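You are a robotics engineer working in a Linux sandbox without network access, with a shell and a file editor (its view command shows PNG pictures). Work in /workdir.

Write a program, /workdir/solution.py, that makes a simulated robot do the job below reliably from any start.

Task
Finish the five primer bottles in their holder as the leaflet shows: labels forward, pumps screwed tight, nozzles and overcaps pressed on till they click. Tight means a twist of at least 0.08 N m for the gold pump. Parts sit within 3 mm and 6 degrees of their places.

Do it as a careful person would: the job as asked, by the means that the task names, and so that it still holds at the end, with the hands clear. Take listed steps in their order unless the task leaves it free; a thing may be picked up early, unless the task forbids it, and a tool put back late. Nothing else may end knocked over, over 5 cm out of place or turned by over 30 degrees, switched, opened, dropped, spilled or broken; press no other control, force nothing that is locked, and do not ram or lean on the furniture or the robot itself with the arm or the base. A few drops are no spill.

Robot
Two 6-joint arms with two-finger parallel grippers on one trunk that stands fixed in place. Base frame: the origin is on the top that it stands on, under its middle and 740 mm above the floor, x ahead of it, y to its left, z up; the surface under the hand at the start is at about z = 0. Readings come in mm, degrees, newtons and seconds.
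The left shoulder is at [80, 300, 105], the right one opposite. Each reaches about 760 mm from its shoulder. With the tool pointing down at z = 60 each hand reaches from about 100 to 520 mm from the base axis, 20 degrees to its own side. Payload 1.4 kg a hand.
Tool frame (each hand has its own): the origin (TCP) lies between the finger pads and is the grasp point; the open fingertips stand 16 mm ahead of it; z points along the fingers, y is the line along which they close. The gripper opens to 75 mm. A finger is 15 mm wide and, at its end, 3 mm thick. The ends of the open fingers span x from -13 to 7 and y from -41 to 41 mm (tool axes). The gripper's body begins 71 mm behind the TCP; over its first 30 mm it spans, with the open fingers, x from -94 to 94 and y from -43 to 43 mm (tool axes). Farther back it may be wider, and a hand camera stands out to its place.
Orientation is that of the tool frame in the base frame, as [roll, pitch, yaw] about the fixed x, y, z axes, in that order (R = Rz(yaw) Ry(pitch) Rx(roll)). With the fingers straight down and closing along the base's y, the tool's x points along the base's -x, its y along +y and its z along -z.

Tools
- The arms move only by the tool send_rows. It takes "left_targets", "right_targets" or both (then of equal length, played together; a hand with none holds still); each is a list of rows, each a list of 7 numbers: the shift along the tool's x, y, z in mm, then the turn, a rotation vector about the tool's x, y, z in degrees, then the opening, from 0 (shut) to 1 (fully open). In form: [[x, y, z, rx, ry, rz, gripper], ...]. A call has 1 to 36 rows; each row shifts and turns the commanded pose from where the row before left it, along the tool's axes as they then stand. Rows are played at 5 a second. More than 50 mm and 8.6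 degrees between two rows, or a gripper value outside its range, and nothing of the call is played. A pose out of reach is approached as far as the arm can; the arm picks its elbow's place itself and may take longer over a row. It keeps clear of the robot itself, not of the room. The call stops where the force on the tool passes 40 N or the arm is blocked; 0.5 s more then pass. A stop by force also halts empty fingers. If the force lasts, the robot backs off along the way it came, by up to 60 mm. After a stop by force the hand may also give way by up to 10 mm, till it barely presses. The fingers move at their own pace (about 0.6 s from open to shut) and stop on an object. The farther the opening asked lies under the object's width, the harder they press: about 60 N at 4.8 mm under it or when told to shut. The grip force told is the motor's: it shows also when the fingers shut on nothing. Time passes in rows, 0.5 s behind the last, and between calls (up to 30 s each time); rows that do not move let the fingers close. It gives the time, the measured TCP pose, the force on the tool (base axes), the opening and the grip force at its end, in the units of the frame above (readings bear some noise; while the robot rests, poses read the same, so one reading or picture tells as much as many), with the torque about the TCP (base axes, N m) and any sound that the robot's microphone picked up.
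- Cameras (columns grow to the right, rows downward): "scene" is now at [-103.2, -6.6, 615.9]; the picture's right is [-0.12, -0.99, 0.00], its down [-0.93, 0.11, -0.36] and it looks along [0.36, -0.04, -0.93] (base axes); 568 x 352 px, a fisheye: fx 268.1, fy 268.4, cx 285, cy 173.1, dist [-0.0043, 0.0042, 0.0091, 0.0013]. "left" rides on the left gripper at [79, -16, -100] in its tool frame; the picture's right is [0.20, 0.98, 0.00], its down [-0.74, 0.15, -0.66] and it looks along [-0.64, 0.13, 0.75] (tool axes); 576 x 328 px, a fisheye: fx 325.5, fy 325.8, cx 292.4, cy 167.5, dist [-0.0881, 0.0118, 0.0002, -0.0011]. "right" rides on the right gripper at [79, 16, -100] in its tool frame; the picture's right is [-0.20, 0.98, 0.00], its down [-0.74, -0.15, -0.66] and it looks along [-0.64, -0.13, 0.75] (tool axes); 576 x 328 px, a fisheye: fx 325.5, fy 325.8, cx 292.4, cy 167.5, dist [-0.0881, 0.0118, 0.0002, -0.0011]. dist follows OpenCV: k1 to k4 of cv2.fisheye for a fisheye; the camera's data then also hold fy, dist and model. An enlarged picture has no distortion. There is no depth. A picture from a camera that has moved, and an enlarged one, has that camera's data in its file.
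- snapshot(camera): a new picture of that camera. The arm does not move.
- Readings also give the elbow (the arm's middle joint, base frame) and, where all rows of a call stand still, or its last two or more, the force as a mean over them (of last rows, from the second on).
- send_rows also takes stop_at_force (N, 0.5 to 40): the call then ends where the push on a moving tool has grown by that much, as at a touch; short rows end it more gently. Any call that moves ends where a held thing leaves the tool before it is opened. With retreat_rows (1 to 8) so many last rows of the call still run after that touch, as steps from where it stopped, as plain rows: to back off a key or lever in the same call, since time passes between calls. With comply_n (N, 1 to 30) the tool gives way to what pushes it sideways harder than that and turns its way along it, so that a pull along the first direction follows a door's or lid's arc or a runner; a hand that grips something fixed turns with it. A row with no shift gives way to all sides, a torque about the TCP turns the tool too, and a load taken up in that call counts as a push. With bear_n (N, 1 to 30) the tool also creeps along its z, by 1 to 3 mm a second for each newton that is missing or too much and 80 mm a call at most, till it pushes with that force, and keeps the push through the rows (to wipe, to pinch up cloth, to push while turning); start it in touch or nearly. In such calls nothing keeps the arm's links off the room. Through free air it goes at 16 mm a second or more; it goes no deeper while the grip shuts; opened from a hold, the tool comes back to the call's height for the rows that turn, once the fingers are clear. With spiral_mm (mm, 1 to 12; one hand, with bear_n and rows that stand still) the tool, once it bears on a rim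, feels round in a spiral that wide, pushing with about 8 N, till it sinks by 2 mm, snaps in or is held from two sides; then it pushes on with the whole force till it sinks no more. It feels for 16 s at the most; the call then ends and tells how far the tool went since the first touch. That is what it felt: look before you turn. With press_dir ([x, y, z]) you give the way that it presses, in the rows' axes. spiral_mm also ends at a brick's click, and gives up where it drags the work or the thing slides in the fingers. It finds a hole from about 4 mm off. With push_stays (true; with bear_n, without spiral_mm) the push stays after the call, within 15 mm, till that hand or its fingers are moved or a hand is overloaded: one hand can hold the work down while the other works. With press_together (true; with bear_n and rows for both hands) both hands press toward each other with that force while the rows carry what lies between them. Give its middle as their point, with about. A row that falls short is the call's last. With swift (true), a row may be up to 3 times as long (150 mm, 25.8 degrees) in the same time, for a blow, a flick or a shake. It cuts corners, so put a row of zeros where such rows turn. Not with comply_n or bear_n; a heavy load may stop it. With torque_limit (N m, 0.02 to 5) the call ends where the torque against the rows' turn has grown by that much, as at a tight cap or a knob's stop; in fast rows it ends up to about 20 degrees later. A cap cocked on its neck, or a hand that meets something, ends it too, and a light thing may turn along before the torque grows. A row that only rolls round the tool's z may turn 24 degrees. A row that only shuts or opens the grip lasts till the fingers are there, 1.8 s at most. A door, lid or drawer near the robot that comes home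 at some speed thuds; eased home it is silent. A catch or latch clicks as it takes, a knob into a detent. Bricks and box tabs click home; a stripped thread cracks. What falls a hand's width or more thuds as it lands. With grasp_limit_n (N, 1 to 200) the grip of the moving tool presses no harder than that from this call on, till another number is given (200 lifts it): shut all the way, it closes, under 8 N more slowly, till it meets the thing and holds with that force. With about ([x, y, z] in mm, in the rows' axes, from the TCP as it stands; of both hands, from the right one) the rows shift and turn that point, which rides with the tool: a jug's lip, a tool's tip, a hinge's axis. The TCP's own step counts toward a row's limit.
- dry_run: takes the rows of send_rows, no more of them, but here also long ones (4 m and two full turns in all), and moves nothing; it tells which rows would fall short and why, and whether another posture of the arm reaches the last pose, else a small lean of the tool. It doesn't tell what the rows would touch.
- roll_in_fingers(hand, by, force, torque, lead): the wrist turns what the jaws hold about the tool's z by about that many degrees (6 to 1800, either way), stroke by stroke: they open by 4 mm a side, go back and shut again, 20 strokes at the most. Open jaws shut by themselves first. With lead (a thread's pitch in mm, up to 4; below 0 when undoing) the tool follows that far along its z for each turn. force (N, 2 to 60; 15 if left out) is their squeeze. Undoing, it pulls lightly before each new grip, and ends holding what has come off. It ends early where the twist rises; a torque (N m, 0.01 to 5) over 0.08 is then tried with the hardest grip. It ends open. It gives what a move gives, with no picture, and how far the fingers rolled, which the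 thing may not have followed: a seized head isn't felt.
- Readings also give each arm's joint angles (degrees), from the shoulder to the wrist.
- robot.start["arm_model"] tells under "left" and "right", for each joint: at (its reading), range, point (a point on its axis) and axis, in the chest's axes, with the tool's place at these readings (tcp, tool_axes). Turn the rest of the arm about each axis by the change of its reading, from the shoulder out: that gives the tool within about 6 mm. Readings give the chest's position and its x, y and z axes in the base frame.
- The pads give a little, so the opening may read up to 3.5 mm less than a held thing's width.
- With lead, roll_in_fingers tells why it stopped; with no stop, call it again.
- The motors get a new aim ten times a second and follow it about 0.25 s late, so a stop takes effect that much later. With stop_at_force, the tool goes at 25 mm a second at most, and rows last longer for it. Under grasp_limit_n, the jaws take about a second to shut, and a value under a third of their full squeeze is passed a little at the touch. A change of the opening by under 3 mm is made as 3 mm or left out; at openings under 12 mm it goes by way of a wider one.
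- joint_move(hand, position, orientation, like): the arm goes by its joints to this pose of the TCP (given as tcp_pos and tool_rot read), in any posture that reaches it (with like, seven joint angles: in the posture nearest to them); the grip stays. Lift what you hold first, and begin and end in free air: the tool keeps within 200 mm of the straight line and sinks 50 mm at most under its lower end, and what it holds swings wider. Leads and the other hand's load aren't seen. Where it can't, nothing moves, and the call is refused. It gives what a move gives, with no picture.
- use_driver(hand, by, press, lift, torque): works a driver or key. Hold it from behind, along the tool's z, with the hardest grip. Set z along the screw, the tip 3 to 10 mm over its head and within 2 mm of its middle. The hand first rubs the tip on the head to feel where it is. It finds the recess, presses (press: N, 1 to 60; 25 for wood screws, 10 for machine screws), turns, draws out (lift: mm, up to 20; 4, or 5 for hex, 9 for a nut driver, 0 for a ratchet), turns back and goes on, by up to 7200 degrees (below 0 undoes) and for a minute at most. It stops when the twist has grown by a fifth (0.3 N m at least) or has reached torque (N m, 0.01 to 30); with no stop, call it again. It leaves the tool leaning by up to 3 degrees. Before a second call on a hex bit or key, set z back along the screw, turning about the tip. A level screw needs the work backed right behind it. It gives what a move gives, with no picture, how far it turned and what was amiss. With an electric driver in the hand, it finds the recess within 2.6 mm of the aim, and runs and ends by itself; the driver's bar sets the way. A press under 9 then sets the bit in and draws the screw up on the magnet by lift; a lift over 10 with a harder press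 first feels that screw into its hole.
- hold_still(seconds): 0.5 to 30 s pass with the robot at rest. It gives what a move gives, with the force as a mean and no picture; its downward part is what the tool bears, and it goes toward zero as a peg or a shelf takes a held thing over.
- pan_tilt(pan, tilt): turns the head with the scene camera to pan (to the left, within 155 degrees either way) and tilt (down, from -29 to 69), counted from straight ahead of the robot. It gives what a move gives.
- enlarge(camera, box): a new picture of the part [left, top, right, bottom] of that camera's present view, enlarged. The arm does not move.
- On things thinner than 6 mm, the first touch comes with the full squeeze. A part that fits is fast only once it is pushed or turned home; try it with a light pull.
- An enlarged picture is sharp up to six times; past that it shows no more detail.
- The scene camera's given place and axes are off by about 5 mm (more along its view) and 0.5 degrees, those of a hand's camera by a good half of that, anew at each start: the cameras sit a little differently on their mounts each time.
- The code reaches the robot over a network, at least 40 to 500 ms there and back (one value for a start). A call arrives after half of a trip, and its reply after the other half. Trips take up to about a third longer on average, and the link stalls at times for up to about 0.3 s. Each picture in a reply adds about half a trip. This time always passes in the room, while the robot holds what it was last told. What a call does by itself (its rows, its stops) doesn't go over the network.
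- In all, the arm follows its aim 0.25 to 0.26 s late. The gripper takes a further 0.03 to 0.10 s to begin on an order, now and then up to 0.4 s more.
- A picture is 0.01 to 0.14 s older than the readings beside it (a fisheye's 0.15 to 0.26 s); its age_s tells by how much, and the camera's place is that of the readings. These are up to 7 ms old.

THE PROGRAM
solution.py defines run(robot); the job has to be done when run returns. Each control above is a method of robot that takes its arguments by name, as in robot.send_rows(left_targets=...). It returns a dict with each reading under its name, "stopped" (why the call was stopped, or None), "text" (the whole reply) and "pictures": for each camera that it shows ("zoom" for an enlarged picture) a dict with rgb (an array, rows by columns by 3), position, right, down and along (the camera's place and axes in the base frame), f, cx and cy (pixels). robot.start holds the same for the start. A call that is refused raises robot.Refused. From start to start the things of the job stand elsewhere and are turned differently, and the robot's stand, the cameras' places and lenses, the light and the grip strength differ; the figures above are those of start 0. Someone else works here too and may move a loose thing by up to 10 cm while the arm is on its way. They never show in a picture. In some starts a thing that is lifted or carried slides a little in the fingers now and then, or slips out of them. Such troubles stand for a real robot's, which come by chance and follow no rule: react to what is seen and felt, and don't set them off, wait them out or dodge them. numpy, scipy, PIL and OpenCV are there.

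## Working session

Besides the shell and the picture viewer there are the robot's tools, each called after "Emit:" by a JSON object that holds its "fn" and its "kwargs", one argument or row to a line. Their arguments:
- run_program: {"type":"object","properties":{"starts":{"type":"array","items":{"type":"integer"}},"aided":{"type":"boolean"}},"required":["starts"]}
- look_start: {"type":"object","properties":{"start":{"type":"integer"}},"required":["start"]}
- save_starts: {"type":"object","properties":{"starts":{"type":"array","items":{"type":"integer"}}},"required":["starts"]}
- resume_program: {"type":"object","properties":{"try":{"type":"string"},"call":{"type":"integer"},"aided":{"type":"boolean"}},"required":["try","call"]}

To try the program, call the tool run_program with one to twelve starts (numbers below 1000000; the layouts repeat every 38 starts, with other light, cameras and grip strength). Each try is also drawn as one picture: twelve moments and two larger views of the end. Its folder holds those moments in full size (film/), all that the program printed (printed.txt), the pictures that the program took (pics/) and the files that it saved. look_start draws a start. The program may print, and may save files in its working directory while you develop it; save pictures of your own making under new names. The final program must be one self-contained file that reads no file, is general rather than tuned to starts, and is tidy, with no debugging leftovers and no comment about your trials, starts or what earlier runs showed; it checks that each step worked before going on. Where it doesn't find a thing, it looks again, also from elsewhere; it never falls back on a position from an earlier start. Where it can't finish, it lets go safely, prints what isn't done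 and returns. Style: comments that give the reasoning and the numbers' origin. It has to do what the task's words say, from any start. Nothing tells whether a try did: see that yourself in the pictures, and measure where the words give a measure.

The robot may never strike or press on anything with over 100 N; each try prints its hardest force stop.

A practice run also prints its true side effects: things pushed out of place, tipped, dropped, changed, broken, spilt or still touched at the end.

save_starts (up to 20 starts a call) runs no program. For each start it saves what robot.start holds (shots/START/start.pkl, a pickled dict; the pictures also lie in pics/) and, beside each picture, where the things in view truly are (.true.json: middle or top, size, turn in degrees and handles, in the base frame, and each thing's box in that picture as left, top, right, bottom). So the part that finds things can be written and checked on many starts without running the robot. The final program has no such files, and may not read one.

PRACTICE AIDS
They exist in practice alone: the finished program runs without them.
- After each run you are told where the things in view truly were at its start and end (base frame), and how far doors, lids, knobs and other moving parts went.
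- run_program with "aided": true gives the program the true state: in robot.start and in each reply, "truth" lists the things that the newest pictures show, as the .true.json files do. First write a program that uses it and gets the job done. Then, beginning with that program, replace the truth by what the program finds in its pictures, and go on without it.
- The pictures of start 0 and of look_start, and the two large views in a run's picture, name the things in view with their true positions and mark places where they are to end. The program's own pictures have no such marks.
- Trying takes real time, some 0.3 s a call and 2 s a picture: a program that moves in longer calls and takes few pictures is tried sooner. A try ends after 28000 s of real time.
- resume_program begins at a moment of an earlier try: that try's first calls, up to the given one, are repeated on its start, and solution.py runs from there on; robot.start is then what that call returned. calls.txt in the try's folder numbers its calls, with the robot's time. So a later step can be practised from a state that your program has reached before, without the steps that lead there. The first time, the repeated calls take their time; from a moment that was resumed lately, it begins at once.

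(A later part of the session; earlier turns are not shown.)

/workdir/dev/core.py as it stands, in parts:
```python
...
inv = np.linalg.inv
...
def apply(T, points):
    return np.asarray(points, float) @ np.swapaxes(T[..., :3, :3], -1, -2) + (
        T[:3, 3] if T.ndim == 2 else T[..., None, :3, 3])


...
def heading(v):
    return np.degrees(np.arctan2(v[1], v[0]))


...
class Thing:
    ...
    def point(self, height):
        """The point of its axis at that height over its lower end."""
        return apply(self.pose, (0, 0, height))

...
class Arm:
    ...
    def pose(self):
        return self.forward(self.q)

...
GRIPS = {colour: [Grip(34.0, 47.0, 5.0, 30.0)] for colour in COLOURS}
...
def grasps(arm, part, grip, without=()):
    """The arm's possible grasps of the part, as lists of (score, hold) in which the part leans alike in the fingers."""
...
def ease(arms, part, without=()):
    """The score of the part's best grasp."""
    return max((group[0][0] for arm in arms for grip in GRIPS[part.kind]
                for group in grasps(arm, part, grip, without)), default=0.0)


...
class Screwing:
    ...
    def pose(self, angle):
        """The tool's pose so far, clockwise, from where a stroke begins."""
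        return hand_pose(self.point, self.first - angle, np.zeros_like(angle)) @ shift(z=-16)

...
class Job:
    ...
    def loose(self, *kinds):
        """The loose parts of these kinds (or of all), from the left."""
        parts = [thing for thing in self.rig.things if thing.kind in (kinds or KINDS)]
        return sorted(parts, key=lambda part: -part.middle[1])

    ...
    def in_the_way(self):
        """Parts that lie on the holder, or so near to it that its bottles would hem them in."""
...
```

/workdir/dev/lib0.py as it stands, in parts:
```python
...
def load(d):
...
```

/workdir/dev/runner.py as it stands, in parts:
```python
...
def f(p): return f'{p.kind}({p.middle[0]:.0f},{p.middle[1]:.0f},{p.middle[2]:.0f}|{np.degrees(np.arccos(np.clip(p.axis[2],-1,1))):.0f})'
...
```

```bash
cd /workdir/runs/037_start2; grep -v "File " log.txt | awk '/\[551/,/\[869/' | cut -c1-420 | head -90; ls dbg | awk -F_ '$1>540 && $1<900' | tr '\n' ' '; cat start.pkl > /dev/null; ls ../../shots/2 2>/dev/null
```

```text
== [551 898s 660r] pump(157,-291,12|90) r slant39 bank36 w4 s1.1 -> pump(150,0,12|90) [2, 2, 1, 1, 2]
  [552] measure pump score 0.91 seen 0.53 moved [-0.5 -1.3 -0.  -0.   0.1 -0.3]
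  lags 2 2 0 1 2 2 2
  [560] gripped width 2.3 force 22.4
  [562] hold pump score 0.00 seen 0.00 moved [ 0.  0.  0.  0. -0.  0.]
!! [562 910s 668r] the pump is not in the fingers as it should be | stopped=None 2.20 times; it has an f, cx and cy of its own
  [566] hold pump score 1.00 seen 0.18 moved [-0.5  0.2 -0.2  0.   0.4  0.1]
  lags 2 1 1
checkpoint 574
stock [690 1181s 896r] ['pump(150,-1,12|90)0.93', 'nozzle(358,-42,8|90)0.86', 'nozzle(472,-68,7|0)1.00', 'pump(343,-129,13|90)0.85', 'nozzle(419,-148,7|0)0.99', 'nozzle(204,-168,7|0)1.00', 'overcap(415,-192,15|0)0.86', 'overcap(501,-221,15|0)0.83', 'overcap(511,-349,15|0)1.00', 'nozzle(118,-389,7|0)1.00', 'overcap(131,-432,15|0)0.75', 'overcap(521,-456,15|0)0.87']
== [694 1193s 901r] pump(150,-1,12|90) l slant30 bank0 w25 s11.4 -> 2 [2, 2, 1, 1, 2]
  [695] measure pump score 0.86 seen 0.56 moved [ 0.2 -0.1 -1.   0.  -0.   0.2]
  lags 1 1 1 1 1
  [701] gripped width 23.9 force 27.2
  [703] hold pump score 0.94 seen 0.44 moved [-1.  -0.1 -1.5  0.1  1.6  1.1]
  [706] hold pump score 0.89 seen 0.45 moved [ 0.2 -0.  -0.2  0.   0.  -0.1]
  [706] measure stack score 0.96 seen 0.32 moved [ 0.8  0.   0.5  0.   0.4 -0.4]
  lags 2 2 4 5 5 3 4 3 4
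  [716] hold pump score 0.93 seen 0.41 moved [-0.2  0.   0.3  0.  -0.2  0. ]
  [716] measure stack score 0.92 seen 0.18 moved [ 0.4 -0.2  0.1  0.   0.  -0. ]
  lags 2 3 4 6 5
  [722] push aim 4 left 9.3 force 1.0 
  [723] push aim -6 left 0.3 force 2.7 
  [731] measure stack score 0.89 seen 0.31 moved [ 1.9 -0.1  0.2  0.1 -0.1  0.1]
  lags 1 3 3 0 1
  [738] stroke 189.0349855027445 None
  lags 2 2 3 3 3 4
  [748] stroke 189.0100331805749 None
  lags 3 3 1 1 2 2
  [758] stroke 188.80697312430271 None
  lags 2 1 3 3
  [766] stroke 159.62466748318175 stopped in row 23 (right hand): the torque grew by the amount asked; the commanded pose is now the measured one
  [771] stroke 8.142811795931493 stopped in row 3 (right hand): the torque grew by the amount asked; the commanded pose is now the measured one
checkpoint 774
!! [774 1332s 993r] no pump can be taken | stopped=None 

checkpoint 779
  [782] measure stack score 0.98 seen 0.40 moved [ 0.6 -0.4  0.1 -0.1  0.1 -0.2]
  [782] measure pump score 0.06 seen 0.41 moved [-0.1 -0.4 -2.5  0.2 -0.1 -0.1]
  [785] measure stack score 0.96 seen 0.24 moved [ 1.1 -0.2  1.5 -0.  -0.  -0. ]
  [785] measure pump score 0.07 seen 0.47 moved [0.1 0.  0.5 0.1 0.2 0. ]
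  [788] measure stack score 0.99 seen 0.31 moved [ 1.6  0.4 -0.1  0.1 -0.  -0.1]
  [788] measure pump score 0.03 seen 0.47 moved [-0.  -0.   1.1  0.  -0.1 -0. ]
checkpoint 793
stock [855 1515s 1158r] ['nozzle(555,165,7|0)0.66', 'nozzle(356,-43,7|0)0.83', 'nozzle(472,-68,7|0)1.00', 'pump(341,-130,13|90)0.83', 'nozzle(419,-148,7|0)1.00', 'nozzle(204,-168,7|0)1.00', 'overcap(415,-192,15|0)0.86', 'overcap(501,-221,15|0)0.84', 'overcap(511,-349,15|0)1.00', 'overcap(520,-456,15|0)0.95']
!! [855 1515s 1160r] no pump can be taken | stopped=None 1.88 times; it has an f, cx and cy of its own

checkpoint 860
  [863] measure stack score 0.98 seen 0.40 moved [-0.3  0.1  0.3 -0.1  0.1 -0. ]
  [863] measure pump score 0.04 seen 0.40 moved [-0.1 -0.3 -1.6  0.2 -0.1  0. ]
  [866] measure stack score 0.97 seen 0.24 moved [ 0.8 -0.1  1.4 -0.   0.  -0. ]
  [866] measure pump score 0.07 seen 0.47 moved [-0.8  0.2  4.9 -0.3 -1.6  0. ]
  [869] measure stack score 0.99 seen 0.31 moved [ 1.4  1.   0.   0.1 -0.1 -0.1]
0552_7.jpg 0562_8.jpg 0566_9.jpg 0695_0.jpg 0703_1.jpg 0706_2.jpg 0706_3.jpg 0716_4.jpg 0716_5.jpg 0731_6.jpg 0782_7.jpg 0782_8.jpg 0785_0.jpg 0785_9.jpg 0788_1.jpg 0788_2.jpg 0863_3.jpg 0863_4.jpg 0866_5.jpg 0866_6.jpg 0869_7.jpg 0869_8.jpg pics
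start.pkl
```

```bash
cd /workdir/dev; ls ../runs/037_start2/film; python mont.py 2 800 ../runs/037_start2/film/$(ls ../runs/037_start2/film | head -1) ../runs/037_start2/film/$(ls ../runs/037_start2/film | tail -1) ../runs/037_start2/dbg/0562_8.jpg ../runs/037_start2/dbg/0566_9.jpg; cat src/p8_grasps.py; cat t61.py
```

```text
00_0s.png
01_243s.png
02_722s.png
03_1367s.png
04_1640s.png
05_2055s.png
06_2268s.png
07_2483s.png
08_2759s.png
09_2882s.png
10_3172s.png
11_3177s.png


# ======================================================================================
# Choosing how to take a part and where to put it
# ======================================================================================

class Grip:
    """One way of holding a kind of part."""

    def __init__(self, width, height, depth, squeeze):
        self.width = width      # across the place where it is held
        self.height = height    # of that place over the part's lower end
        self.depth = depth      # of that place along the tool's z; the fingertips end at 16
        self.squeeze = squeeze  # the pads' friction is about 0.7, so they pass on 1.4 times this
        self.opening = width + 11


# A part is fitted with its first grip. The others are for moving a pump whose collar is hemmed
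# in, by its body or tube, and for turning over a nozzle that is upside down, by its rim.
GRIPS = {colour: [Grip(34.0, 47.0, 5.0, 30.0)] for colour in COLOURS}
GRIPS["pump"] = [Grip(25.0, 61.0, 8.5, 30.0), Grip(9.2, 43.0, 11.0, 20.0),
                 Grip(3.6, 24.0, 11.0, 20.0), Grip(3.6, 8.0, 11.0, 20.0)]
GRIPS["nozzle"] = [Grip(15.9, 8.0, 10.0, 25.0), Grip(15.9, 4.5, 11.5, 25.0)]
GRIPS["overcap"] = [Grip(25.4, 19.0, 8.0, 20.0)]
# How far each part goes straight down from where it first meets what takes it.
STROKES = {**dict.fromkeys(COLOURS, HOLDER_TOP - POCKET_FLOOR), "pump": 60.1, "nozzle": 8.2, "overcap": 22.8}
HOVER = 52.0  # so far back along the fingers, their tips are clear of any part and the camera has it in view

# With that arm and grip, take part so that it has the pose hold in the tool's frame, and bring it to
# goal: its seat at pocket or, if that is None, another place on the bench.
Move = collections.namedtuple("Move", "score arm part grip hold goal pocket")


def stands(part):
    return abs(part.axis[2]) > 0.8


def drawn_back(T, distance):
    return T @ shift(z=-distance)


def hand_gaps(arm, poses, opening, thing):
    balls = hand_balls(arm.side, opening)
    return gaps(apply(poses, balls[:, :3]), balls[:, 3], [thing])


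def rate(arm, stations, opening, without=(), carried=()):
    """How good each way of the tool is; stations holds a stack of poses for each stage of these ways.

    The score is about the least room on the way, in mm or in degrees of a joint, and 12 at the
    most. Below 0 the way won't do.
    """
    q = arm.inverse(np.array(stations))
    room = arm.room(q).min(0)
    gap = np.where(room > 2, FAR, -99.0)
    for stage in q:
        alive = gap > -3
        if alive.any():
            gap[alive] = np.minimum(gap[alive], clearance(arm, stage[alive], opening, carried, without))
    return np.minimum(np.minimum(gap - 1.5, room + 2), 9.0) + np.minimum(gap, 15) / 8 + np.minimum(room, 20) / 18 - 0.2


def rate_grasps(arm, part, grip, poses, without=()):
    """The hand comes along its fingers, and lifts straight up."""
    stations = [poses, drawn_back(poses, 20), drawn_back(poses, HOVER), raised(poses, 30)]
    return rate(arm, stations, grip.opening, [part, *without])


def grasps(arm, part, grip, without=()):
    """The arm's possible grasps of the part, as lists of (score, hold) in which the part leans alike in the fingers."""
    if part.kind in COLOURS:
        spins = np.arange(0, 360, 90)
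    else:
        spins = heading(part.pose[2, :3]) + np.arange(0, 360, 12)
    turns, leans = (each.ravel() for each in np.meshgrid(np.arange(len(spins)), np.arange(-180, 180, 7.5)))
    poses = drawn_back(part.pose @ hand_pose((0, 0, grip.height), spins[turns], leans), grip.depth)
    slant = np.degrees(np.arccos(np.clip(-poses[:, 2, 2], -1, 1)))
    bank = np.degrees(np.arcsin(np.clip(abs(poses[:, 2, 1]), 0, 1)))
    # Where the fingertips would come too near to what the part rests on, slide them up between the pads.
    tips = [(x, y * (grip.opening / 2 + 2.5), 16) for x in (FINGER_FRONT, FINGER[1, 1]) for y in (1, -1)]
    ground = part.corners()[:, 2].min()
    lack = np.maximum((2.2 if ground < 4 else ground + 3.2) - apply(poses, tips)[..., 2].min(-1), 0)
    upward = UP - poses[:, :3, 1] * poses[:, 2:3, 1]
    poses[:, :3, 3] += upward * (lack / np.maximum(upward[:, 2], 0.1))[:, None]
    chosen = np.flatnonzero((slant < 54) & (bank < 40) & (lack < 3.6) & (arm.room(arm.inverse(poses)) > 2))
    if not len(chosen):
        return []
    poses = poses[chosen]
    fits = hand_gaps(arm, poses, grip.width, part) > -1.2
    for distance in (0, 12, 24, 38):
        fits &= hand_gaps(arm, drawn_back(poses, distance), grip.opening, part) > 2.5
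    chosen, poses, groups = chosen[fits], poses[fits], collections.defaultdict(list)
    for k, pose, score in zip(chosen, poses, rate_grasps(arm, part, grip, poses, without)):
        if score > 0:
            awkward = 0.015 * slant[k] + 0.03 * bank[k] + 0.5 * GRIPS[part.kind].index(grip)
            groups[leans[k], turns[k] % 2 * (part.kind in COLOURS)].append(
                (score * (1 - awkward / 12), inv(pose) @ part.pose))
    return [sorted(group, key=lambda each: -each[0]) for group in groups.values()]


def ease(arms, part, without=()):
    """The score of the part's best grasp."""
    return max((group[0][0] for arm in arms for grip in GRIPS[part.kind]
                for group in grasps(arm, part, grip, without)), default=0.0)


def jointly(*scores):
    """A move is as good as its worst stage; the others only tell equals apart."""
    return 0.9 * min(scores) + 0.1 * np.mean(scores)


def seatings(arm, part, hold, seat, base, without=()):
    """The poses that are as good as seat for the part, and the score of bringing it there, held so."""
    goals = seat @ turn("z", np.arange(0, 360, 180 if part.kind in COLOURS else 10))
    poses, stroke, grip = goals @ inv(hold), STROKES[part.kind], GRIPS[part.kind][0]
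    stations = [raised(poses, height) for height in (0, stroke / 2 + 5, stroke + 14)]
    scores = rate(arm, stations, grip.opening, [part, *without] + [base] * (base.kind == "stack"))
    if part.kind != "pump":  # from right above the part hides its seat, and from the side that is out of the picture
        scores *= np.interp(angle_between((inv(hold) @ arm.mount)[:3, 3], UP), (7, 22, 78, 95), (0.7, 1, 1, 0.35))
    return goals, np.where(hand_gaps(arm, poses, grip.width, base) > 0.5, scores, -99)


def direct_moves(arms, part, seat, base, pocket, known, without=()):
    """All moves that bring the part to its seat in one go; known keeps what has been worked out already."""
    moves, grip = [], GRIPS[part.kind][0]
    for arm in arms:
        if (arm, part) not in known:
            known[arm, part] = grasps(arm, part, grip, without)
        for group in known[arm, part]:
            hold = group[0][1]
            key = (arm, pocket, *np.round(hold[:3, 2], 2), round(abs(hold[1, 0])) * (part.kind in COLOURS))
            if key not in known:
                known[key] = seatings(arm, part, hold, seat, base, without)[1].max()
            moves += [Move(jointly(score, known[key]), arm, part, grip, hold, seat, pocket)
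                      for score, hold in group if known[key] > 0]
    return moves


def free_spots(rig):
    """A few roomy places on the bench that both arms reach."""
    cells = np.array([(x, y, 12.0) for x in range(150, 451, 15) for y in range(-300, 301, 15)])
    room = np.min([thing.distance(cells) * (0.6 if thing.kind == "holder" else 1) for thing in rig.things], axis=0)
    worth, spots = np.minimum(room, 65) - 0.07 * norm(cells[:, :2] - (230, 0), axis=1), []
    while len(spots) < 7:
        spots.append(cells[worth.argmax()])
        worth[norm(cells - spots[-1], axis=1) < 55] = -np.inf
    return np.array(spots)


def rests(arm, part, grip, hold, spots):
    """Poses in which the arm can put the part, held so, down at one of these spots: (score, pose)."""
    upright = np.degrees(np.arctan2(-hold[0, 2], -hold[2, 2]))  # the hand's lean at which it stands
    points, yaws, found = apply(hold, part.skin), np.tile(np.arange(0, 360, 20), len(spots)), []
    tipping = np.degrees(np.arctan2(part.pieces[0].half[0], part.local_middle[2]))
    for tilt in (90, -90) if part.kind == "pump" else (0, 90, -90):
        wanted = (upright + tilt + 180) % 360 - 180
        # Near the bench the hand cannot lean far; a part that is let go past its tipping point topples the rest.
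        spare = min((90 - tipping if tilt else tipping) - 12, 30)
        for lean in {np.clip(wanted, -most, most) for most in (35, 54) if abs(wanted) < most + spare}:
            poses = hand_pose(np.zeros(3), yaws, np.full(len(yaws), lean))
            poses[:, :2, 3] = np.repeat(spots, 18, axis=0)[:, :2] - apply(poses @ hold, [part.local_middle])[:, 0, :2]
            poses[:, 2, 3] = -apply(poses[0], points)[:, 2].min()
            scores = rate(arm, [poses, raised(poses, 35)], grip.opening, [part], points)
            scores *= (1 - 0.012 * abs(wanted - lean)) * (0.5 if tilt and part.kind != "pump" else 1)
            found += [(scores[k], poses[k] @ hold) for k in np.flatnonzero(scores > 0)]
    return found


def relay_moves(arms, part):
    """The best moves that put the part down at a free spot, from where it may be easier to take."""
    moves, spots = [], free_spots(arms[0].rig)
    for arm in arms:
        options = [(group, grip) for grip in GRIPS[part.kind] for group in grasps(arm, part, grip)]
        for group, grip in sorted(options, key=lambda option: -option[0][0][0])[:14 if part.kind == "pump" else 30]:
            for placing, pose in rests(arm, part, grip, group[0][1], spots):
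                tool = pose @ inv(group[0][1])
                moves += [Move(jointly(score, placing), arm, part, grip, hold, tool @ hold, None)
                          for score, hold in group[:5]]
    return moves


def righting(arms, part, lying, known):
    """The score of the best move that would stand the part up if it lay so; known keeps what has been worked out."""
    best, grip = 0.0, GRIPS[part.kind][0]
    for arm in arms:
        for score, hold in (group[0] for group in grasps(arm, lying, grip, [part])):
            key = (arm, "up", *np.round(hold[:3, 2], 2))
            if key not in known:
                placings = rests(arm, part, grip, hold, free_spots(arm.rig))
                known[key] = max((placing for placing, pose in placings if pose[2, 2] > 0.8), default=0.0)
            best = max(best, min(score, known[key]))
    return best


def come_to_rest(part, pose):
    """The part as it will stand or lie once it is let go in that pose."""
    axis = pose[:3, 2] * ((0, 0, 1) if abs(pose[2, 2]) > 0.7 else (1, 1, 0))
    resting = part.at(aligned(pose, axis, apply(pose, part.local_middle)))
    return resting.at(raised(resting.pose, -resting.corners()[:, 2].min()))
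from runner import *
d='/workdir/runs/033_start6'
import glob
c=max(k for k in (int(x.split('ck')[-1][:-4]) for x in glob.glob(d+'/ck*')) if k<=171)
job=pickle.load(open(f'{d}/ck{c}.pkl','rb')); g=job.rig; arm=g.arms[1]; part=job.loose('green')[0]
ms=sorted([m for m in job.direct(part,0,{}) if m.arm is arm],key=lambda m:-m.score); m=ms[0]; print(how(m))
goals,scores=seatings(arm,part,m.hold,job.seat(0),job.holder); print(scores)
for G in goals:
    T=G@inv(m.hold); print(arm.inverse(T),arm.inverse(raised(T,36)))
print([ (x.arm.name,how(x)) for x in sorted(job.direct(part,0,{}),key=lambda m:-m.score)[:8]])
L={e['n']:e for e in pickle.load(open(d+'/log.pkl','rb'))}
g.readings=L[184]['reply']
for a in g.arms: a.note(g.tool_reading(a.name))
print(g.arms[0].q,arm.q,g.arms[0].parked)
arm.held,arm.grip,arm.hold=part,m.grip,inv(arm.pose)@raised(part.pose,30); arm.opening=0.0; arm.note(arm.read)
print(twist_of(inv(m.hold)@arm.hold))
goals,scores=seatings(arm,part,arm.hold,job.seat(0),job.holder); print(scores)
for n in range(185,192): print(n,L[n]['name'],L[n]['reply']['text'][:100].replace('\n',' ') if L[n]['name']=='dry_run' else '')
ms=sorted([m for m in job.direct(part.at(raised(part.pose,-30)),0,{}) if m.arm is arm],key=lambda m:-m.score)
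for x in ms[:6]: print(how(x),seatings(arm,part,x.hold,job.seat(0),job.holder)[1],x.hold[:3,:3].round(2).tolist())
print(arm.hold[:3,:3].round(2).tolist())
goal=reachable(arm,raised(goals[scores.argmax()]@inv(arm.hold),36)); print(goal)
print([len(w) for w in itertools.islice(routes(arm,goal,12),3)])
```

View /workdir/pics/a.png

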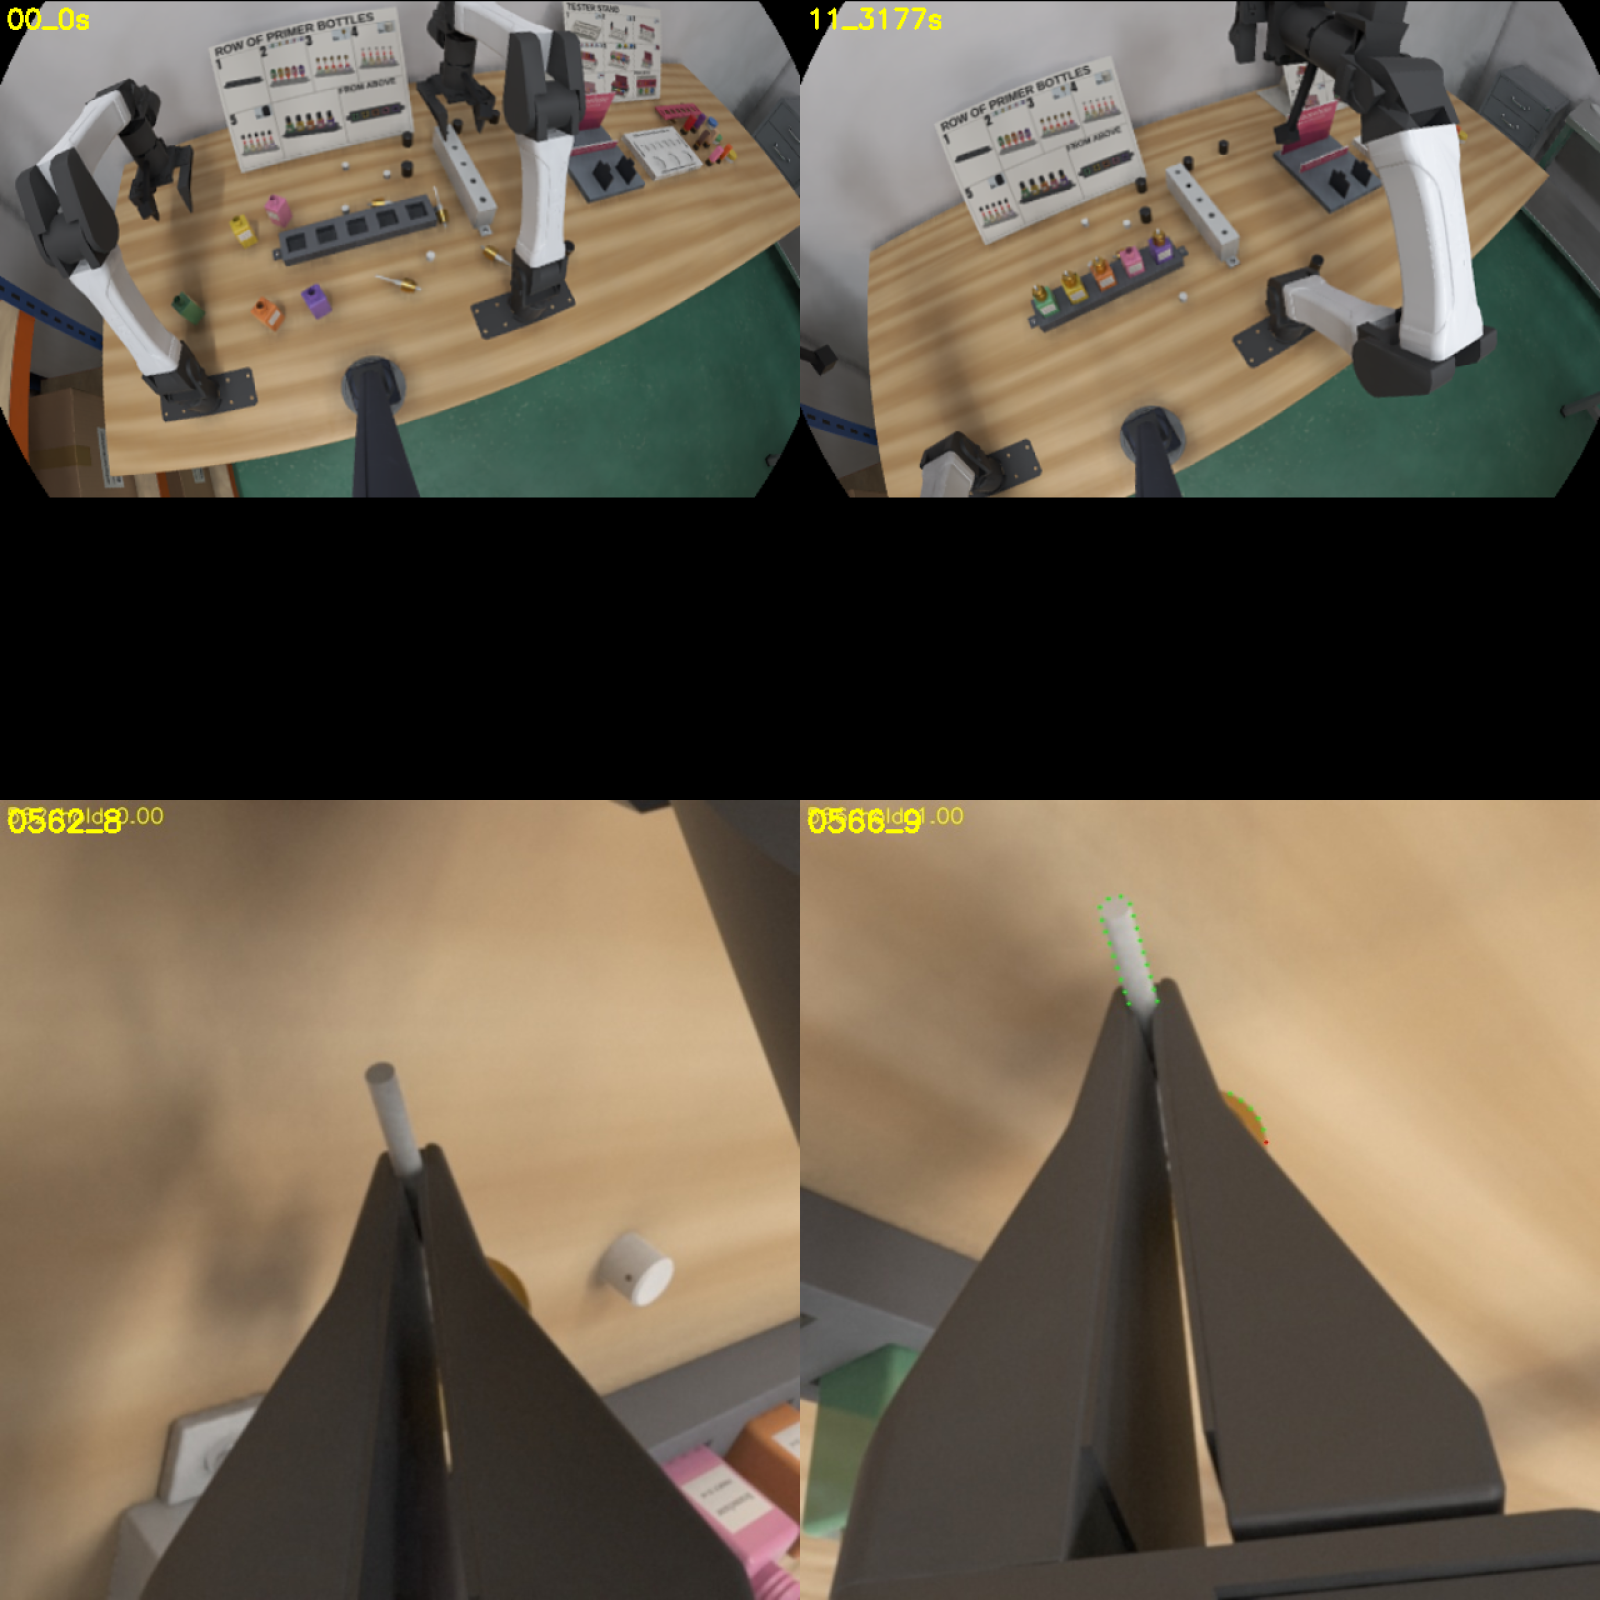

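```bash
cd /workdir/dev; grep "^stock" ../runs/037_start2/log.txt | head -2 | cut -c1-900; cat > t63.py <<'E'
from runner import *
d='/workdir/runs/037_start2'
for c in (173,774):
    job=pickle.load(open(f'{d}/ck{c}.pkl','rb')); g=job.rig
    print(job.holder.pose[:3,3], heading(job.holder.pose[:3,0]))
    for p in job.loose('pump'):
        print(f(p), apply(inv(job.holder.pose),p.point(0)).round(0), apply(inv(job.holder.pose),p.point(86)).round(0), ease(g.arms,p), [(a.name,[round(max((gr[0][0] for gr in grasps(a,p,grip)),default=0),1) for grip in GRIPS['pump']]) for a in g.arms])
    print([f(p) for p in job.in_the_way()])
E
python t63.py; cat ../runs/037_start2/printed.txt | head -30
```

```text
stock [142 212s 165r] ['green(221,299,38|0)0.90', 'yellow(355,167,38|0)1.00', 'orange(169,141,38|0)0.93', 'pink(380,90,38|0)0.92', 'purple(168,51,38|0)0.85', 'nozzle(358,-41,7|0)1.00', 'nozzle(472,-67,7|0)1.00', 'pump(170,-94,12|90)0.96', 'pump(343,-128,12|90)0.88', 'nozzle(419,-147,7|0)1.00', 'nozzle(204,-168,7|0)1.00', 'overcap(414,-192,15|0)0.86', 'overcap(501,-221,15|0)0.92', 'pump(297,-221,21|111)0.94', 'pump(157,-291,12|90)0.91', 'overcap(510,-349,15|0)1.00', 'nozzle(119,-387,7|0)0.85', 'pump(269,-455,12|90)0.96', 'overcap(520,-456,15|0)0.97']
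stock [690 1181s 896r] ['pump(150,-1,12|90)0.93', 'nozzle(358,-42,8|90)0.86', 'nozzle(472,-68,7|0)1.00', 'pump(343,-129,13|90)0.85', 'nozzle(419,-148,7|0)0.99', 'nozzle(204,-168,7|0)1.00', 'overcap(415,-192,15|0)0.86', 'overcap(501,-221,15|0)0.83', 'overcap(511,-349,15|0)1.00', 'nozzle(118,-389,7|0)1.00', 'overcap(131,-432,15|0)0.75', 'overcap(521,-456,15|0)0.87']
[299.9 -53.6   0. ] -0.3341665327749577
pump(170,-94,12|90) [-104.   -7.   12.] [-155.  -76.   12.] 11.785978229480087 [('left', [np.float64(11.6), 0, np.float64(10.6), np.float64(10.2)]), ('right', [np.float64(11.8), np.float64(11.3), np.float64(10.8), np.float64(10.3)])]
pump(343,-128,12|90) [  34. -116.   12.] [ 52. -32.  13.] 0.0 [('left', [0, 0, 0, 0]), ('right', [0, 0, 0, 0])]
pump(297,-221,21|111) [  38. -169.   36.] [ -42. -166.    5.] 5.442747873287427 [('left', [0, 0, np.float64(2.9), np.float64(4.2)]), ('right', [0, np.float64(1.3), np.float64(4.7), np.float64(5.4)])]
pump(157,-291,12|90) [-176. -263.   13.] [-106. -213.   12.] 0.36787213801144214 [('left', [0, 0, 0, 0]), ('right', [0, 0, np.float64(0.4), np.float64(0.0)])]
pump(269,-455,12|90) [ -55. -436.   12.] [  -3. -368.   12.] 11.786058736288737 [('left', [0, 0, 0, 0]), ('right', [np.float64(11.8), np.float64(10.4), np.float64(10.8), np.float64(10.3)])]
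[]
[299.9 -53.6   0. ] -0.3341665327749577
pump(343,-129,13|90) [  35. -117.   12.] [ 52. -33.  13.] 0.0 [('left', [0, 0, 0, 0]), ('right', [0, 0, 0, 0])]
[]
Looking again, as the pump is not in the fingers as it should be.
Looking again, as no pump can be taken.
Looking again, as no pump can be taken.
Looking again, as no pump can be taken.
Looking again, as no pump can be taken.
Looking again, as no pump can be taken.
Looking again, as no pump can be taken.
Looking again, as no pump can be taken.
Looking again, as no pump can be taken.
Not done: the green bottle has no nozzle; the yellow bottle has no nozzle; the orange bottle has no nozzle; the pink bottle has no pump; the purple bottle has no nozzle.
```

```bash
cd /workdir/dev; cat src/p3_kinematics.py src/p5_motion.py
```

```text
# ======================================================================================
# The arms: kinematics and bodies
# ======================================================================================

# Link lengths and ranges are those of robot.start["arm_model"], less its fixed third entry.
# side is +1 for the left arm and -1 for its mirror image. All functions take stacks, too.
LIMITS = np.array([[-148, 173], [-88, 118], [2, 175], [-88, 88], [2, 178], [-118, 118]], float)
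UPPER_ARM, FOREARM, WRIST, TCP = 264.0, (-60.0, 0.0, 245.0), 74.0, (44.0, 0.0, 166.3)
FULL_OPENING = 75.0


def arm_base(side):
    return np.array([60.0, 300.0 * side, 0.0])


def link_poses(side, q):
    """The frames of shoulder, upper arm, forearm, wrist, hand motor and hand; each lies on its joint."""
    q = np.moveaxis(np.asarray(q, float), -1, 0)
    shoulder = shift(*arm_base(side)) @ turn("z", -side * q[0])
    upper = shoulder @ shift(20, 0, 105) @ turn("y", q[1])
    fore = upper @ shift(z=UPPER_ARM) @ turn("y", q[2])
    wrist = fore @ shift(*FOREARM) @ turn("y", q[3])
    motor = wrist @ shift(z=WRIST) @ turn("x", -side * (q[4] - 90))
    return shoulder, upper, fore, wrist, motor, motor @ turn("z", -side * q[5])


def forward(side, q):
    return link_poses(side, q)[-1] @ shift(*TCP)


def inverse(side, T):
    """The joint angles (elbow up) for a pose of the tool; not a number where it is too far."""
    R = T[..., :3, :3]
    x, y, z = np.moveaxis(T[..., :3, 3] - R @ TCP - arm_base(side), -1, 0)
    swing = np.degrees(np.arctan2(y, x))
    M = turn("z", -swing)[..., :3, :3] @ R
    pitch = (np.arctan2(M[..., 0, 2], M[..., 2, 2]) + np.pi / 4) % (2 * np.pi) - np.pi / 4
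    out, high = np.hypot(x, y) - 20 - WRIST * np.sin(pitch), z - 105 - WRIST * np.cos(pitch)
    fore = norm(FOREARM)
    cosine = (out ** 2 + high ** 2 - UPPER_ARM ** 2 - fore ** 2) / (2 * UPPER_ARM * fore)
    bend = np.arccos(np.where(abs(cosine) <= 1, cosine, np.nan))
    lift = np.arctan2(out, high) - np.arctan2(fore * np.sin(bend), UPPER_ARM + fore * np.cos(bend))
    elbow = bend + np.arctan2(-FOREARM[0], FOREARM[2])
    sideways = np.pi / 2 + side * np.arcsin(np.clip(M[..., 1, 2], -1, 1))
    roll = -side * np.arctan2(M[..., 1, 0], M[..., 1, 1])
    return np.degrees(np.stack([-side * np.radians(swing), lift, elbow, pitch - lift - elbow, sideways, roll], -1))


def joint_room(q):
    """How many degrees the tightest joint has left; the elbow counts as straight at 25."""
    room = np.minimum(q - LIMITS[:, 0] - (0, 0, 23, 0, 10, 0), LIMITS[:, 1] - (0, 0, 0, 0, 10, 0) - q).min(-1)
    return np.nan_to_num(room, nan=-90.0)


def hand_pose(point, yaw, lean):
    """Fingers down at point, then tipped by lean toward the heading yaw; the camera is behind them."""
    T = turn("z", yaw) @ turn("y", 180 - np.asarray(lean, float))
    T[..., :3, 3] = point
    return T


def gravity_torques(side, q):
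    """The links' weight on each joint, in N m; rough masses do, as the flex is fitted anyway."""
    frames = link_poses(side, q)
    masses = ((1, (0, 0, 132), 1.4), (2, (-30, 0, 122), 1.0), (3, (0, 0, 37), 0.45),
              (4, (0, 0, 0), 0.35), (5, (9, 0, 71), 0.7))
    axes = ((2, -side), (1, 1), (1, 1), (1, 1), (0, -side), (2, -side))
    torques = np.zeros(6)
    for link, centre, mass in masses:
        for joint, (axis, sign) in enumerate(axes[:link + 1]):
            x, y, _ = apply(frames[link], centre) - frames[joint][:3, 3]
            torques[joint] += sign * 9.81e-3 * mass * (frames[joint][:2, axis] @ (-y, x))
    return torques


# A finger as measured with the hands' cameras: z, its back edge's x, and how far its inner
# and its outer face lie from the opening's edge.
FINGER = np.array([(16, -6.6, 0, 2.2), (15.2, -7.6, 0, 3.0), (-10.8, -28.4, 0.73, 7.55),
                   (-38, -53.6, 2.6, 18.4), (-60, -95, 3, 27)])
FINGER_FRONT = 6.55


def finger_pieces(opening, spare=0.0):
    """Both fingers in the tool's frame, tips first, with so much to spare all round."""
    pieces = []
    for rows, sign in itertools.product((FINGER[:3], FINGER[2:4], FINGER[3:]), (1, -1)):
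        corners = [(x, sign * (opening / 2 + y), z + spare) for z, back, inner, outer in rows for x, y in (
            (FINGER_FRONT + spare, inner - spare), (FINGER_FRONT + spare, outer + spare),
            (back - spare, inner - spare), (back - spare, inner + 1 + spare))]
        pieces.append(Piece(corners, "robot" if spare else "dark", traced=len(pieces) < 4))
    return pieces


def hand_pieces(opening):
    """The hand in the tool's frame, for telling what it hides."""
    half = max(48, opening / 2 + 32)
    return finger_pieces(opening, 0.5) + [box((-97, 8), (-half, half), (-102, -61), "robot"),
                                          box((-78, -10), (-34, 34), (-200, -100), "robot")]


CAMERA_PIECES = {side: [box((-10, 90), (-25, 25), (-132, -104), "robot"),
                        box((68, 108), (-18 * side - 20, -18 * side + 20), (-131, -91), "robot")]
                 for side in (1, -1)}
LINK_PIECES = ([lathe([(52, 0), (52, 150)], "robot", x=10)],
               [box((-48, 48), (-42, 42), (-30, 310), "robot")],
               [Piece([(x + dx, y, z) for x, z in ((-20, -30), (-60, 60), (-60, 280))
                       for dx in (-42, 42) for y in (-45, 45)], "robot")],
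               [box((-42, 42), (-45, 45), (-35, 110), "robot"), box((-94, -42), (-33, 33), (36, 108), "robot")])


@functools.lru_cache(maxsize=64)
def hand_balls(side, opening):
    """The hand in the tool's frame as balls (x, y, z, radius), for keeping it clear of things."""
    balls = []
    for z in (14.5, 11, 6, 0, -6, -13, -21, -30, -40, -52):
        back, thick = (np.interp(-z, -FINGER[:, 0], FINGER[:, k]) for k in (1, 3))
        for x in np.linspace(back + thick / 2, FINGER_FRONT - thick / 2, 5):
            balls += [(x, sign * (opening + thick) / 2, z, thick / 2) for sign in (1, -1)]
    balls += [(-84, sign * (opening / 2 + 12), -57, 11) for sign in (1, -1)]  # the heels, as felt on the bench
    half = max(48, opening / 2 + 32) - 16
    balls += [(x, y, -81, 21) for x in np.linspace(-80, -8, 5) for y in np.linspace(-half, half, 6)]
    balls += [(-44, 0, z, 34) for z in (-110, -135, -160)]
    balls += [(x, -side * x / 5, -118, 14) for x in (0, 20, 40, 60)] + [(88, -18 * side, -111, 22)]
    return np.array(balls)


LINK_BALLS = {1: np.array([(0, 0, z, 45) for z in np.linspace(110, 264, 5)]),
              2: np.array([(-60, 0, z, 42) for z in np.linspace(50, 245, 6)]),
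              3: np.array([(0, 0, 37, 42), (0, 0, 74, 45), (-45, 0, 68, 40), (-72, 0, 68, 40)])}


# ======================================================================================
# Keeping clear, and getting about
# ======================================================================================

PARKED = np.array([-10, -45, 95, 45, 90, 0.0])  # drawn back and up, out of the head camera's view
OVER_PARTS = 110.0                              # well over a loose bottle (76), wherever it may have been put
FAR = 45.0                                      # gaps wider than this are all the same


def gaps(centres, radii, things):
    """For each set of balls, its least distance from things (FAR at most)."""
    least = np.full(centres.shape[:-1], FAR)
    radii = np.broadcast_to(radii, least.shape)
    low, high = centres.reshape(-1, 3).min(0), centres.reshape(-1, 3).max(0)
    for thing in things:
        reach = thing.radius + FAR
        if norm(thing.middle - np.clip(thing.middle, low, high)) < reach + radii.max():
            near = ((centres - thing.middle) ** 2).sum(-1) < (reach + radii) ** 2
            if near.any():
                least[near] = np.minimum(least[near], thing.distance(centres[near]) - radii[near])
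    return least.min(-1)


def carried_points(arm):
    return apply(arm.hold, arm.held.skin) if arm.held else np.zeros((0, 3))


def clearances(arm, q, opening, carried=(), without=(), other_q=None):
    """How far the arm and the points that it carries stay from things, robot and bench at each of the joint angles q."""
    frames, balls = arm.frames(q), hand_balls(arm.side, opening)
    tool = frames[-1] @ shift(*TCP)
    hand = apply(tool, balls[:, :3])
    links = [apply(frames[k], each[:, :3]) for k, each in LINK_BALLS.items()]
    centres = np.concatenate([hand, *links, apply(tool, np.reshape(carried, (-1, 3)))], -2)
    radii = np.concatenate([balls[:, 3], *(each[:, 3] for each in LINK_BALLS.values()), np.zeros(len(carried))])
    things = arm.rig.besides(arm.held, *without)
    robot = [part for other in arm.rig.arms if other is not arm for part in other.body(q=other_q)]
    robot += [thing for thing in things if thing.kind == "pole"]
    to_robot = [gaps(centres, radii, robot)]
    to_robot += [(LINK_PIECES[k][0].distance(apply(inv(frames[k]), hand)) - balls[:, 3]).min(-1) for k in (0, 1)]
    # The robot's pieces are generous, and near them the controller has the last word: it may
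    # refuse from 30 mm on, and may allow 15 mm of seeming overlap.
    to_robot = np.interp(np.min(to_robot, axis=0), (-40, -16, -4, 30, FAR), (-24, 0, 2, 11, FAR))
    # The bench's height is known far better than any thing's place, so the fingertips need less of a gap.
    to_bench = ((hand[..., 2] - balls[:, 3]) * np.where(balls[:, 2] > -15, 5.0, 1.3)).min(-1)
    return np.array([gaps(centres, radii, [thing for thing in things if thing not in robot]), to_robot, to_bench])


def clearance(arm, q, opening, carried=(), without=()):
    """The least of these, once the other arm has drawn back."""
    return clearances(arm, q, opening, carried, without, PARKED).min(0)


def lowest(arm, q, carried=()):
    """The height of the lowest point of the hand and of what it carries."""
    balls = np.vstack([hand_balls(arm.side, arm.opening), *(np.r_[point, 0] for point in carried)])
    return (apply(arm.forward(q), balls[:, :3])[..., 2] - balls[:, 3]).min(-1)


def reachable(arm, T):
    """Joint angles for T, with the hand tipped outward as far as its wrist needs for that."""
    out = heading(T[:3, 3] - arm_base(arm.side))
    tips = turn("z", out) @ turn("y", -np.arange(0, 90, 1.0)) @ turn("z", -out)
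    q = arm.inverse(shift(*T[:3, 3]) @ tips @ shift(*-T[:3, 3]) @ T)
    possible = arm.room(q + (0, 0, 0, 3, 0, 0)) > 1  # the controller keeps the wrist some degrees from its end
    if not possible.any():
        raise Trouble(f"the {arm.name} arm does not reach there")
    return q[possible.argmax()]


def way_out(arm, q, direction, margin):
    """Postures from q in that direction, till the hand is clear of everything or would draw nearer to something."""
    path, carried = [q], carried_points(arm)
    with contextlib.suppress(Trouble):
        for distance in range(15, 166, 15):
            path.append(reachable(arm, shift(*distance * direction) @ arm.forward(q)))
    path = np.array(path)
    gap = np.minimum(clearances(arm, path, arm.opening, carried)[:2], [[margin], [6]])
    enough = (gap[0] == margin) & (lowest(arm, path, carried) > OVER_PARTS)
    enough[:-1] |= (gap[:, 1:] < np.maximum.accumulate(gap, 1)[:, :-1] - 2.5).any(0)
    enough[-1] = True
    return list(path[:enough.argmax() + 1])


def is_clear(arm, corners, margin):
    """Whether the way through these joint angles keeps that margin from things, and stays over all loose parts."""
    if len(corners) > 2 and arm.room(np.array(corners[1:-1])).min() < 3:
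        return False
    path = np.vstack([np.linspace(a, b, int(abs(b - a).max() / 2.5) + 2) for a, b in zip(corners, corners[1:])])
    run = np.r_[0, np.cumsum(norm(np.diff(arm.forward(path)[:, :3, 3], axis=0), axis=1))]

    def keeps(gap, wanted, slope):
        # Next to its ends the way may be as tight as these are, and has to open up from there.
        ends = np.minimum(gap[0] + slope * run, gap[-1] + slope * (run[-1] - run))
        return (gap >= np.minimum(wanted, ends - 2.5)).all()

    if not keeps(lowest(arm, path, carried_points(arm)), OVER_PARTS - 10, 0.5):
        return False
    to_things, to_robot, _ = clearances(arm, path, arm.opening, carried_points(arm))
    return keeps(to_things, margin, margin / 160) and keeps(to_robot, 8, 0.03)


def routes(arm, goal, least):
    """Clear ways in joint space, as lists of corners: out, across (over raised postures if need be) and in.

    Those come first that go straight up and down, and of these the ones with most room.
    """
    def tucked(q, share):
        return q + share * (np.r_[q[0], -15, 75, 70, 90, q[5]] - q)

    def directions(q):
        """Up, back along the fingers, and up and away from the arm's foot."""
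        T = arm.forward(q)
        return UP, -T[:3, 2], unit(UP + 0.7 * unit((T[:3, 3] - arm_base(arm.side)) * (1, 1, 0)))

    def crossings(a, b):
        yield []
        for share in (0.15, 0.35, 0.65, 1.0):
            yield [tucked((a + b) / 2, share)]
            yield [tucked(a, share), tucked(b, share)]
        for _ in range(12):
            yield [tucked(q, dice.uniform(0.1, 1)) + dice.normal(0, (15, 10, 10, 10, 15, 15)) for q in (a, b)]

    dice = np.random.default_rng(0)
    for k, margin in itertools.product(range(3), (margin for margin in (36, 22, 12) if margin >= least)):
        out, back = (way_out(arm, q, directions(q)[k], margin) for q in (arm.q, goal))
        for across in crossings(out[-1], back[-1]):
            if is_clear(arm, [out[-1], *across, back[-1]], margin):
                yield [*out[1:], *across, *back[::-1]]
                break


def follow(arm, corners):
    """Go through these true joint angles and come to rest. At speed the arm strays by over 15 mm, so it slows near things."""
    def pace(aims):
        gap = clearances(arm, aims + arm.bias(aims[0]), arm.opening, carried_points(arm))[0]
        return np.interp(gap, (15, FAR), (0.3, 1))

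    aims = arm.aims_along([q - arm.bias(q) for q in corners], pace)
    if arm.rig.play({arm: aims + aims[-1:]})["stopped"]:
        raise Trouble(f"the {arm.name} arm was stopped on its way")
    arm.lead = inverse(arm.side, arm.aim) - arm.read_q


def objections(arm, corners):
    """Whether the controller has something against going through these joint angles, and whether against the last."""
    aims = arm.aims_along([q - arm.bias(q) for q in corners])
    aims = [arm.aim] + aims[::-(len(aims) // 36 + 1)][::-1]
    rows = [[*map(float, twist_of(inv(a) @ b)), arm.opening / FULL_OPENING] for a, b in zip(aims, aims[1:])]
    text = arm.rig.call("dry_run", **{arm.name + "_targets": rows})["text"]
    return "fall short" in text, "no clear posture" in text


def find_aim(arm):
    """Rows count from the commanded pose, which is not told; a joint move of no length fixes it."""
    if not arm.aim_known:
        angles = Rotation.from_matrix(arm.read[:3, :3]).as_euler("xyz", degrees=True)
        arm.aim = arm.read
        with contextlib.suppress(Trouble):
            reply = arm.rig.call("joint_move", hand=arm.name, position=arm.read[:3, 3].tolist(),
                                 orientation=angles.tolist())
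            arm.aim_known = not reply["stopped"]


def travel(arm, goal, onward=(), least=12):
    """Go to these joint angles through free air, provided that the tool can go on through the poses onward."""
    find_aim(arm)
    for way in routes(arm, goal, least):
        refused, hopeless = objections(arm, way + [arm.inverse(T) for T in onward])
        if not refused:
            return follow(arm, way)
        if hopeless:
            break
    raise NoWay(f"there is no clear way for the {arm.name} arm")


def aims_for(arm, poses):
    """Aims for these poses of the tool, with the lead over the readings that the joints last needed.

    So those that have no need to move stay where friction holds them.
    """
    path = arm.inverse(np.array(poses))
    if arm.room(path).min() < -1:
        raise Trouble(f"the {arm.name} arm cannot go straight there")
    return [forward(arm.side, q - arm.bias(q) + arm.lead) for q in path]


def line(start, end, stride):
    """Poses from start to end, no more than stride mm and 5 degrees apart."""
    twist = motion_between(start, end, start[:3, 3])
    count = int(max(norm(twist[:3]) / stride, norm(twist[3:]) / 5)) + 1
    return [moved(start, twist * k / count, start[:3, 3]) for k in range(1, count + 1)]


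def go_through(arm, poses):
    aims = aims_for(arm, poses)
    if arm.rig.play({arm: aims + aims[-1:]})["stopped"]:
        raise Trouble(f"the {arm.name} hand was stopped")


def steer(arm, T, tolerance, point=(0, 0, 8), stride=14.0):
    """Bring the tool straight to T, till that point of it is within tolerance; height counts half.

    The joints trail their aim by some millimetres, so this is corrected after each stride.
    Friction makes a correction land about 0.5 mm off at random, so the last may take a few.
    """
    find_aim(arm)
    lag = (arm.aim - arm.read)[:3, 3]
    for goal in line(arm.pose, T, stride) + [None] * 5:
        arm.lead = inverse(arm.side, arm.aim) - arm.read_q
        miss = motion_between(arm.pose, T, apply(arm.pose, point))
        if norm(miss[:3] * (1, 1, 0.5)) < tolerance and norm(miss[3:]) < 0.8:
            break
        if goal is None:  # a full correction tends to overshoot
            goal = moved(arm.pose, 0.85 * miss, apply(arm.pose, point))
        go_through(arm, line(arm.pose, goal, 8.0))
        trace("lag", norm((arm.aim - arm.read)[:3, 3] - lag))
        if norm((arm.aim - arm.read)[:3, 3] - lag) > 13:  # the arm gives about 1 mm to a newton
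            raise Blocked(f"the {arm.name} hand has met something")
    arm.lead = inverse(arm.side, arm.aim) - arm.read_q


def relax(arm):
    """Take back whatever the arm presses with."""
    find_aim(arm)
    aims = arm.aims_along([arm.read_q + arm.lead])
    arm.rig.play({arm: aims + aims[-1:]})


def rise(arm, height):
    """Go straight up; the hand tips outward if its wrist needs that."""
    find_aim(arm)
    heights = np.linspace(0, height, int(height / 10) + 2)[1:]
    go_through(arm, [arm.forward(reachable(arm, raised(arm.pose, each))) for each in heights])


def set_opening(arm, opening, **options):
    arm.opening = opening
    return arm.rig.play({arm: [arm.aim] * 2}, **options)


def park(arm):
    if not arm.parked:
        travel(arm, PARKED)


def take_turn(arm):
    """Only one arm works at a time; the other draws back."""
    for other in arm.rig.arms:
        if other is not arm:
            park(other)
```

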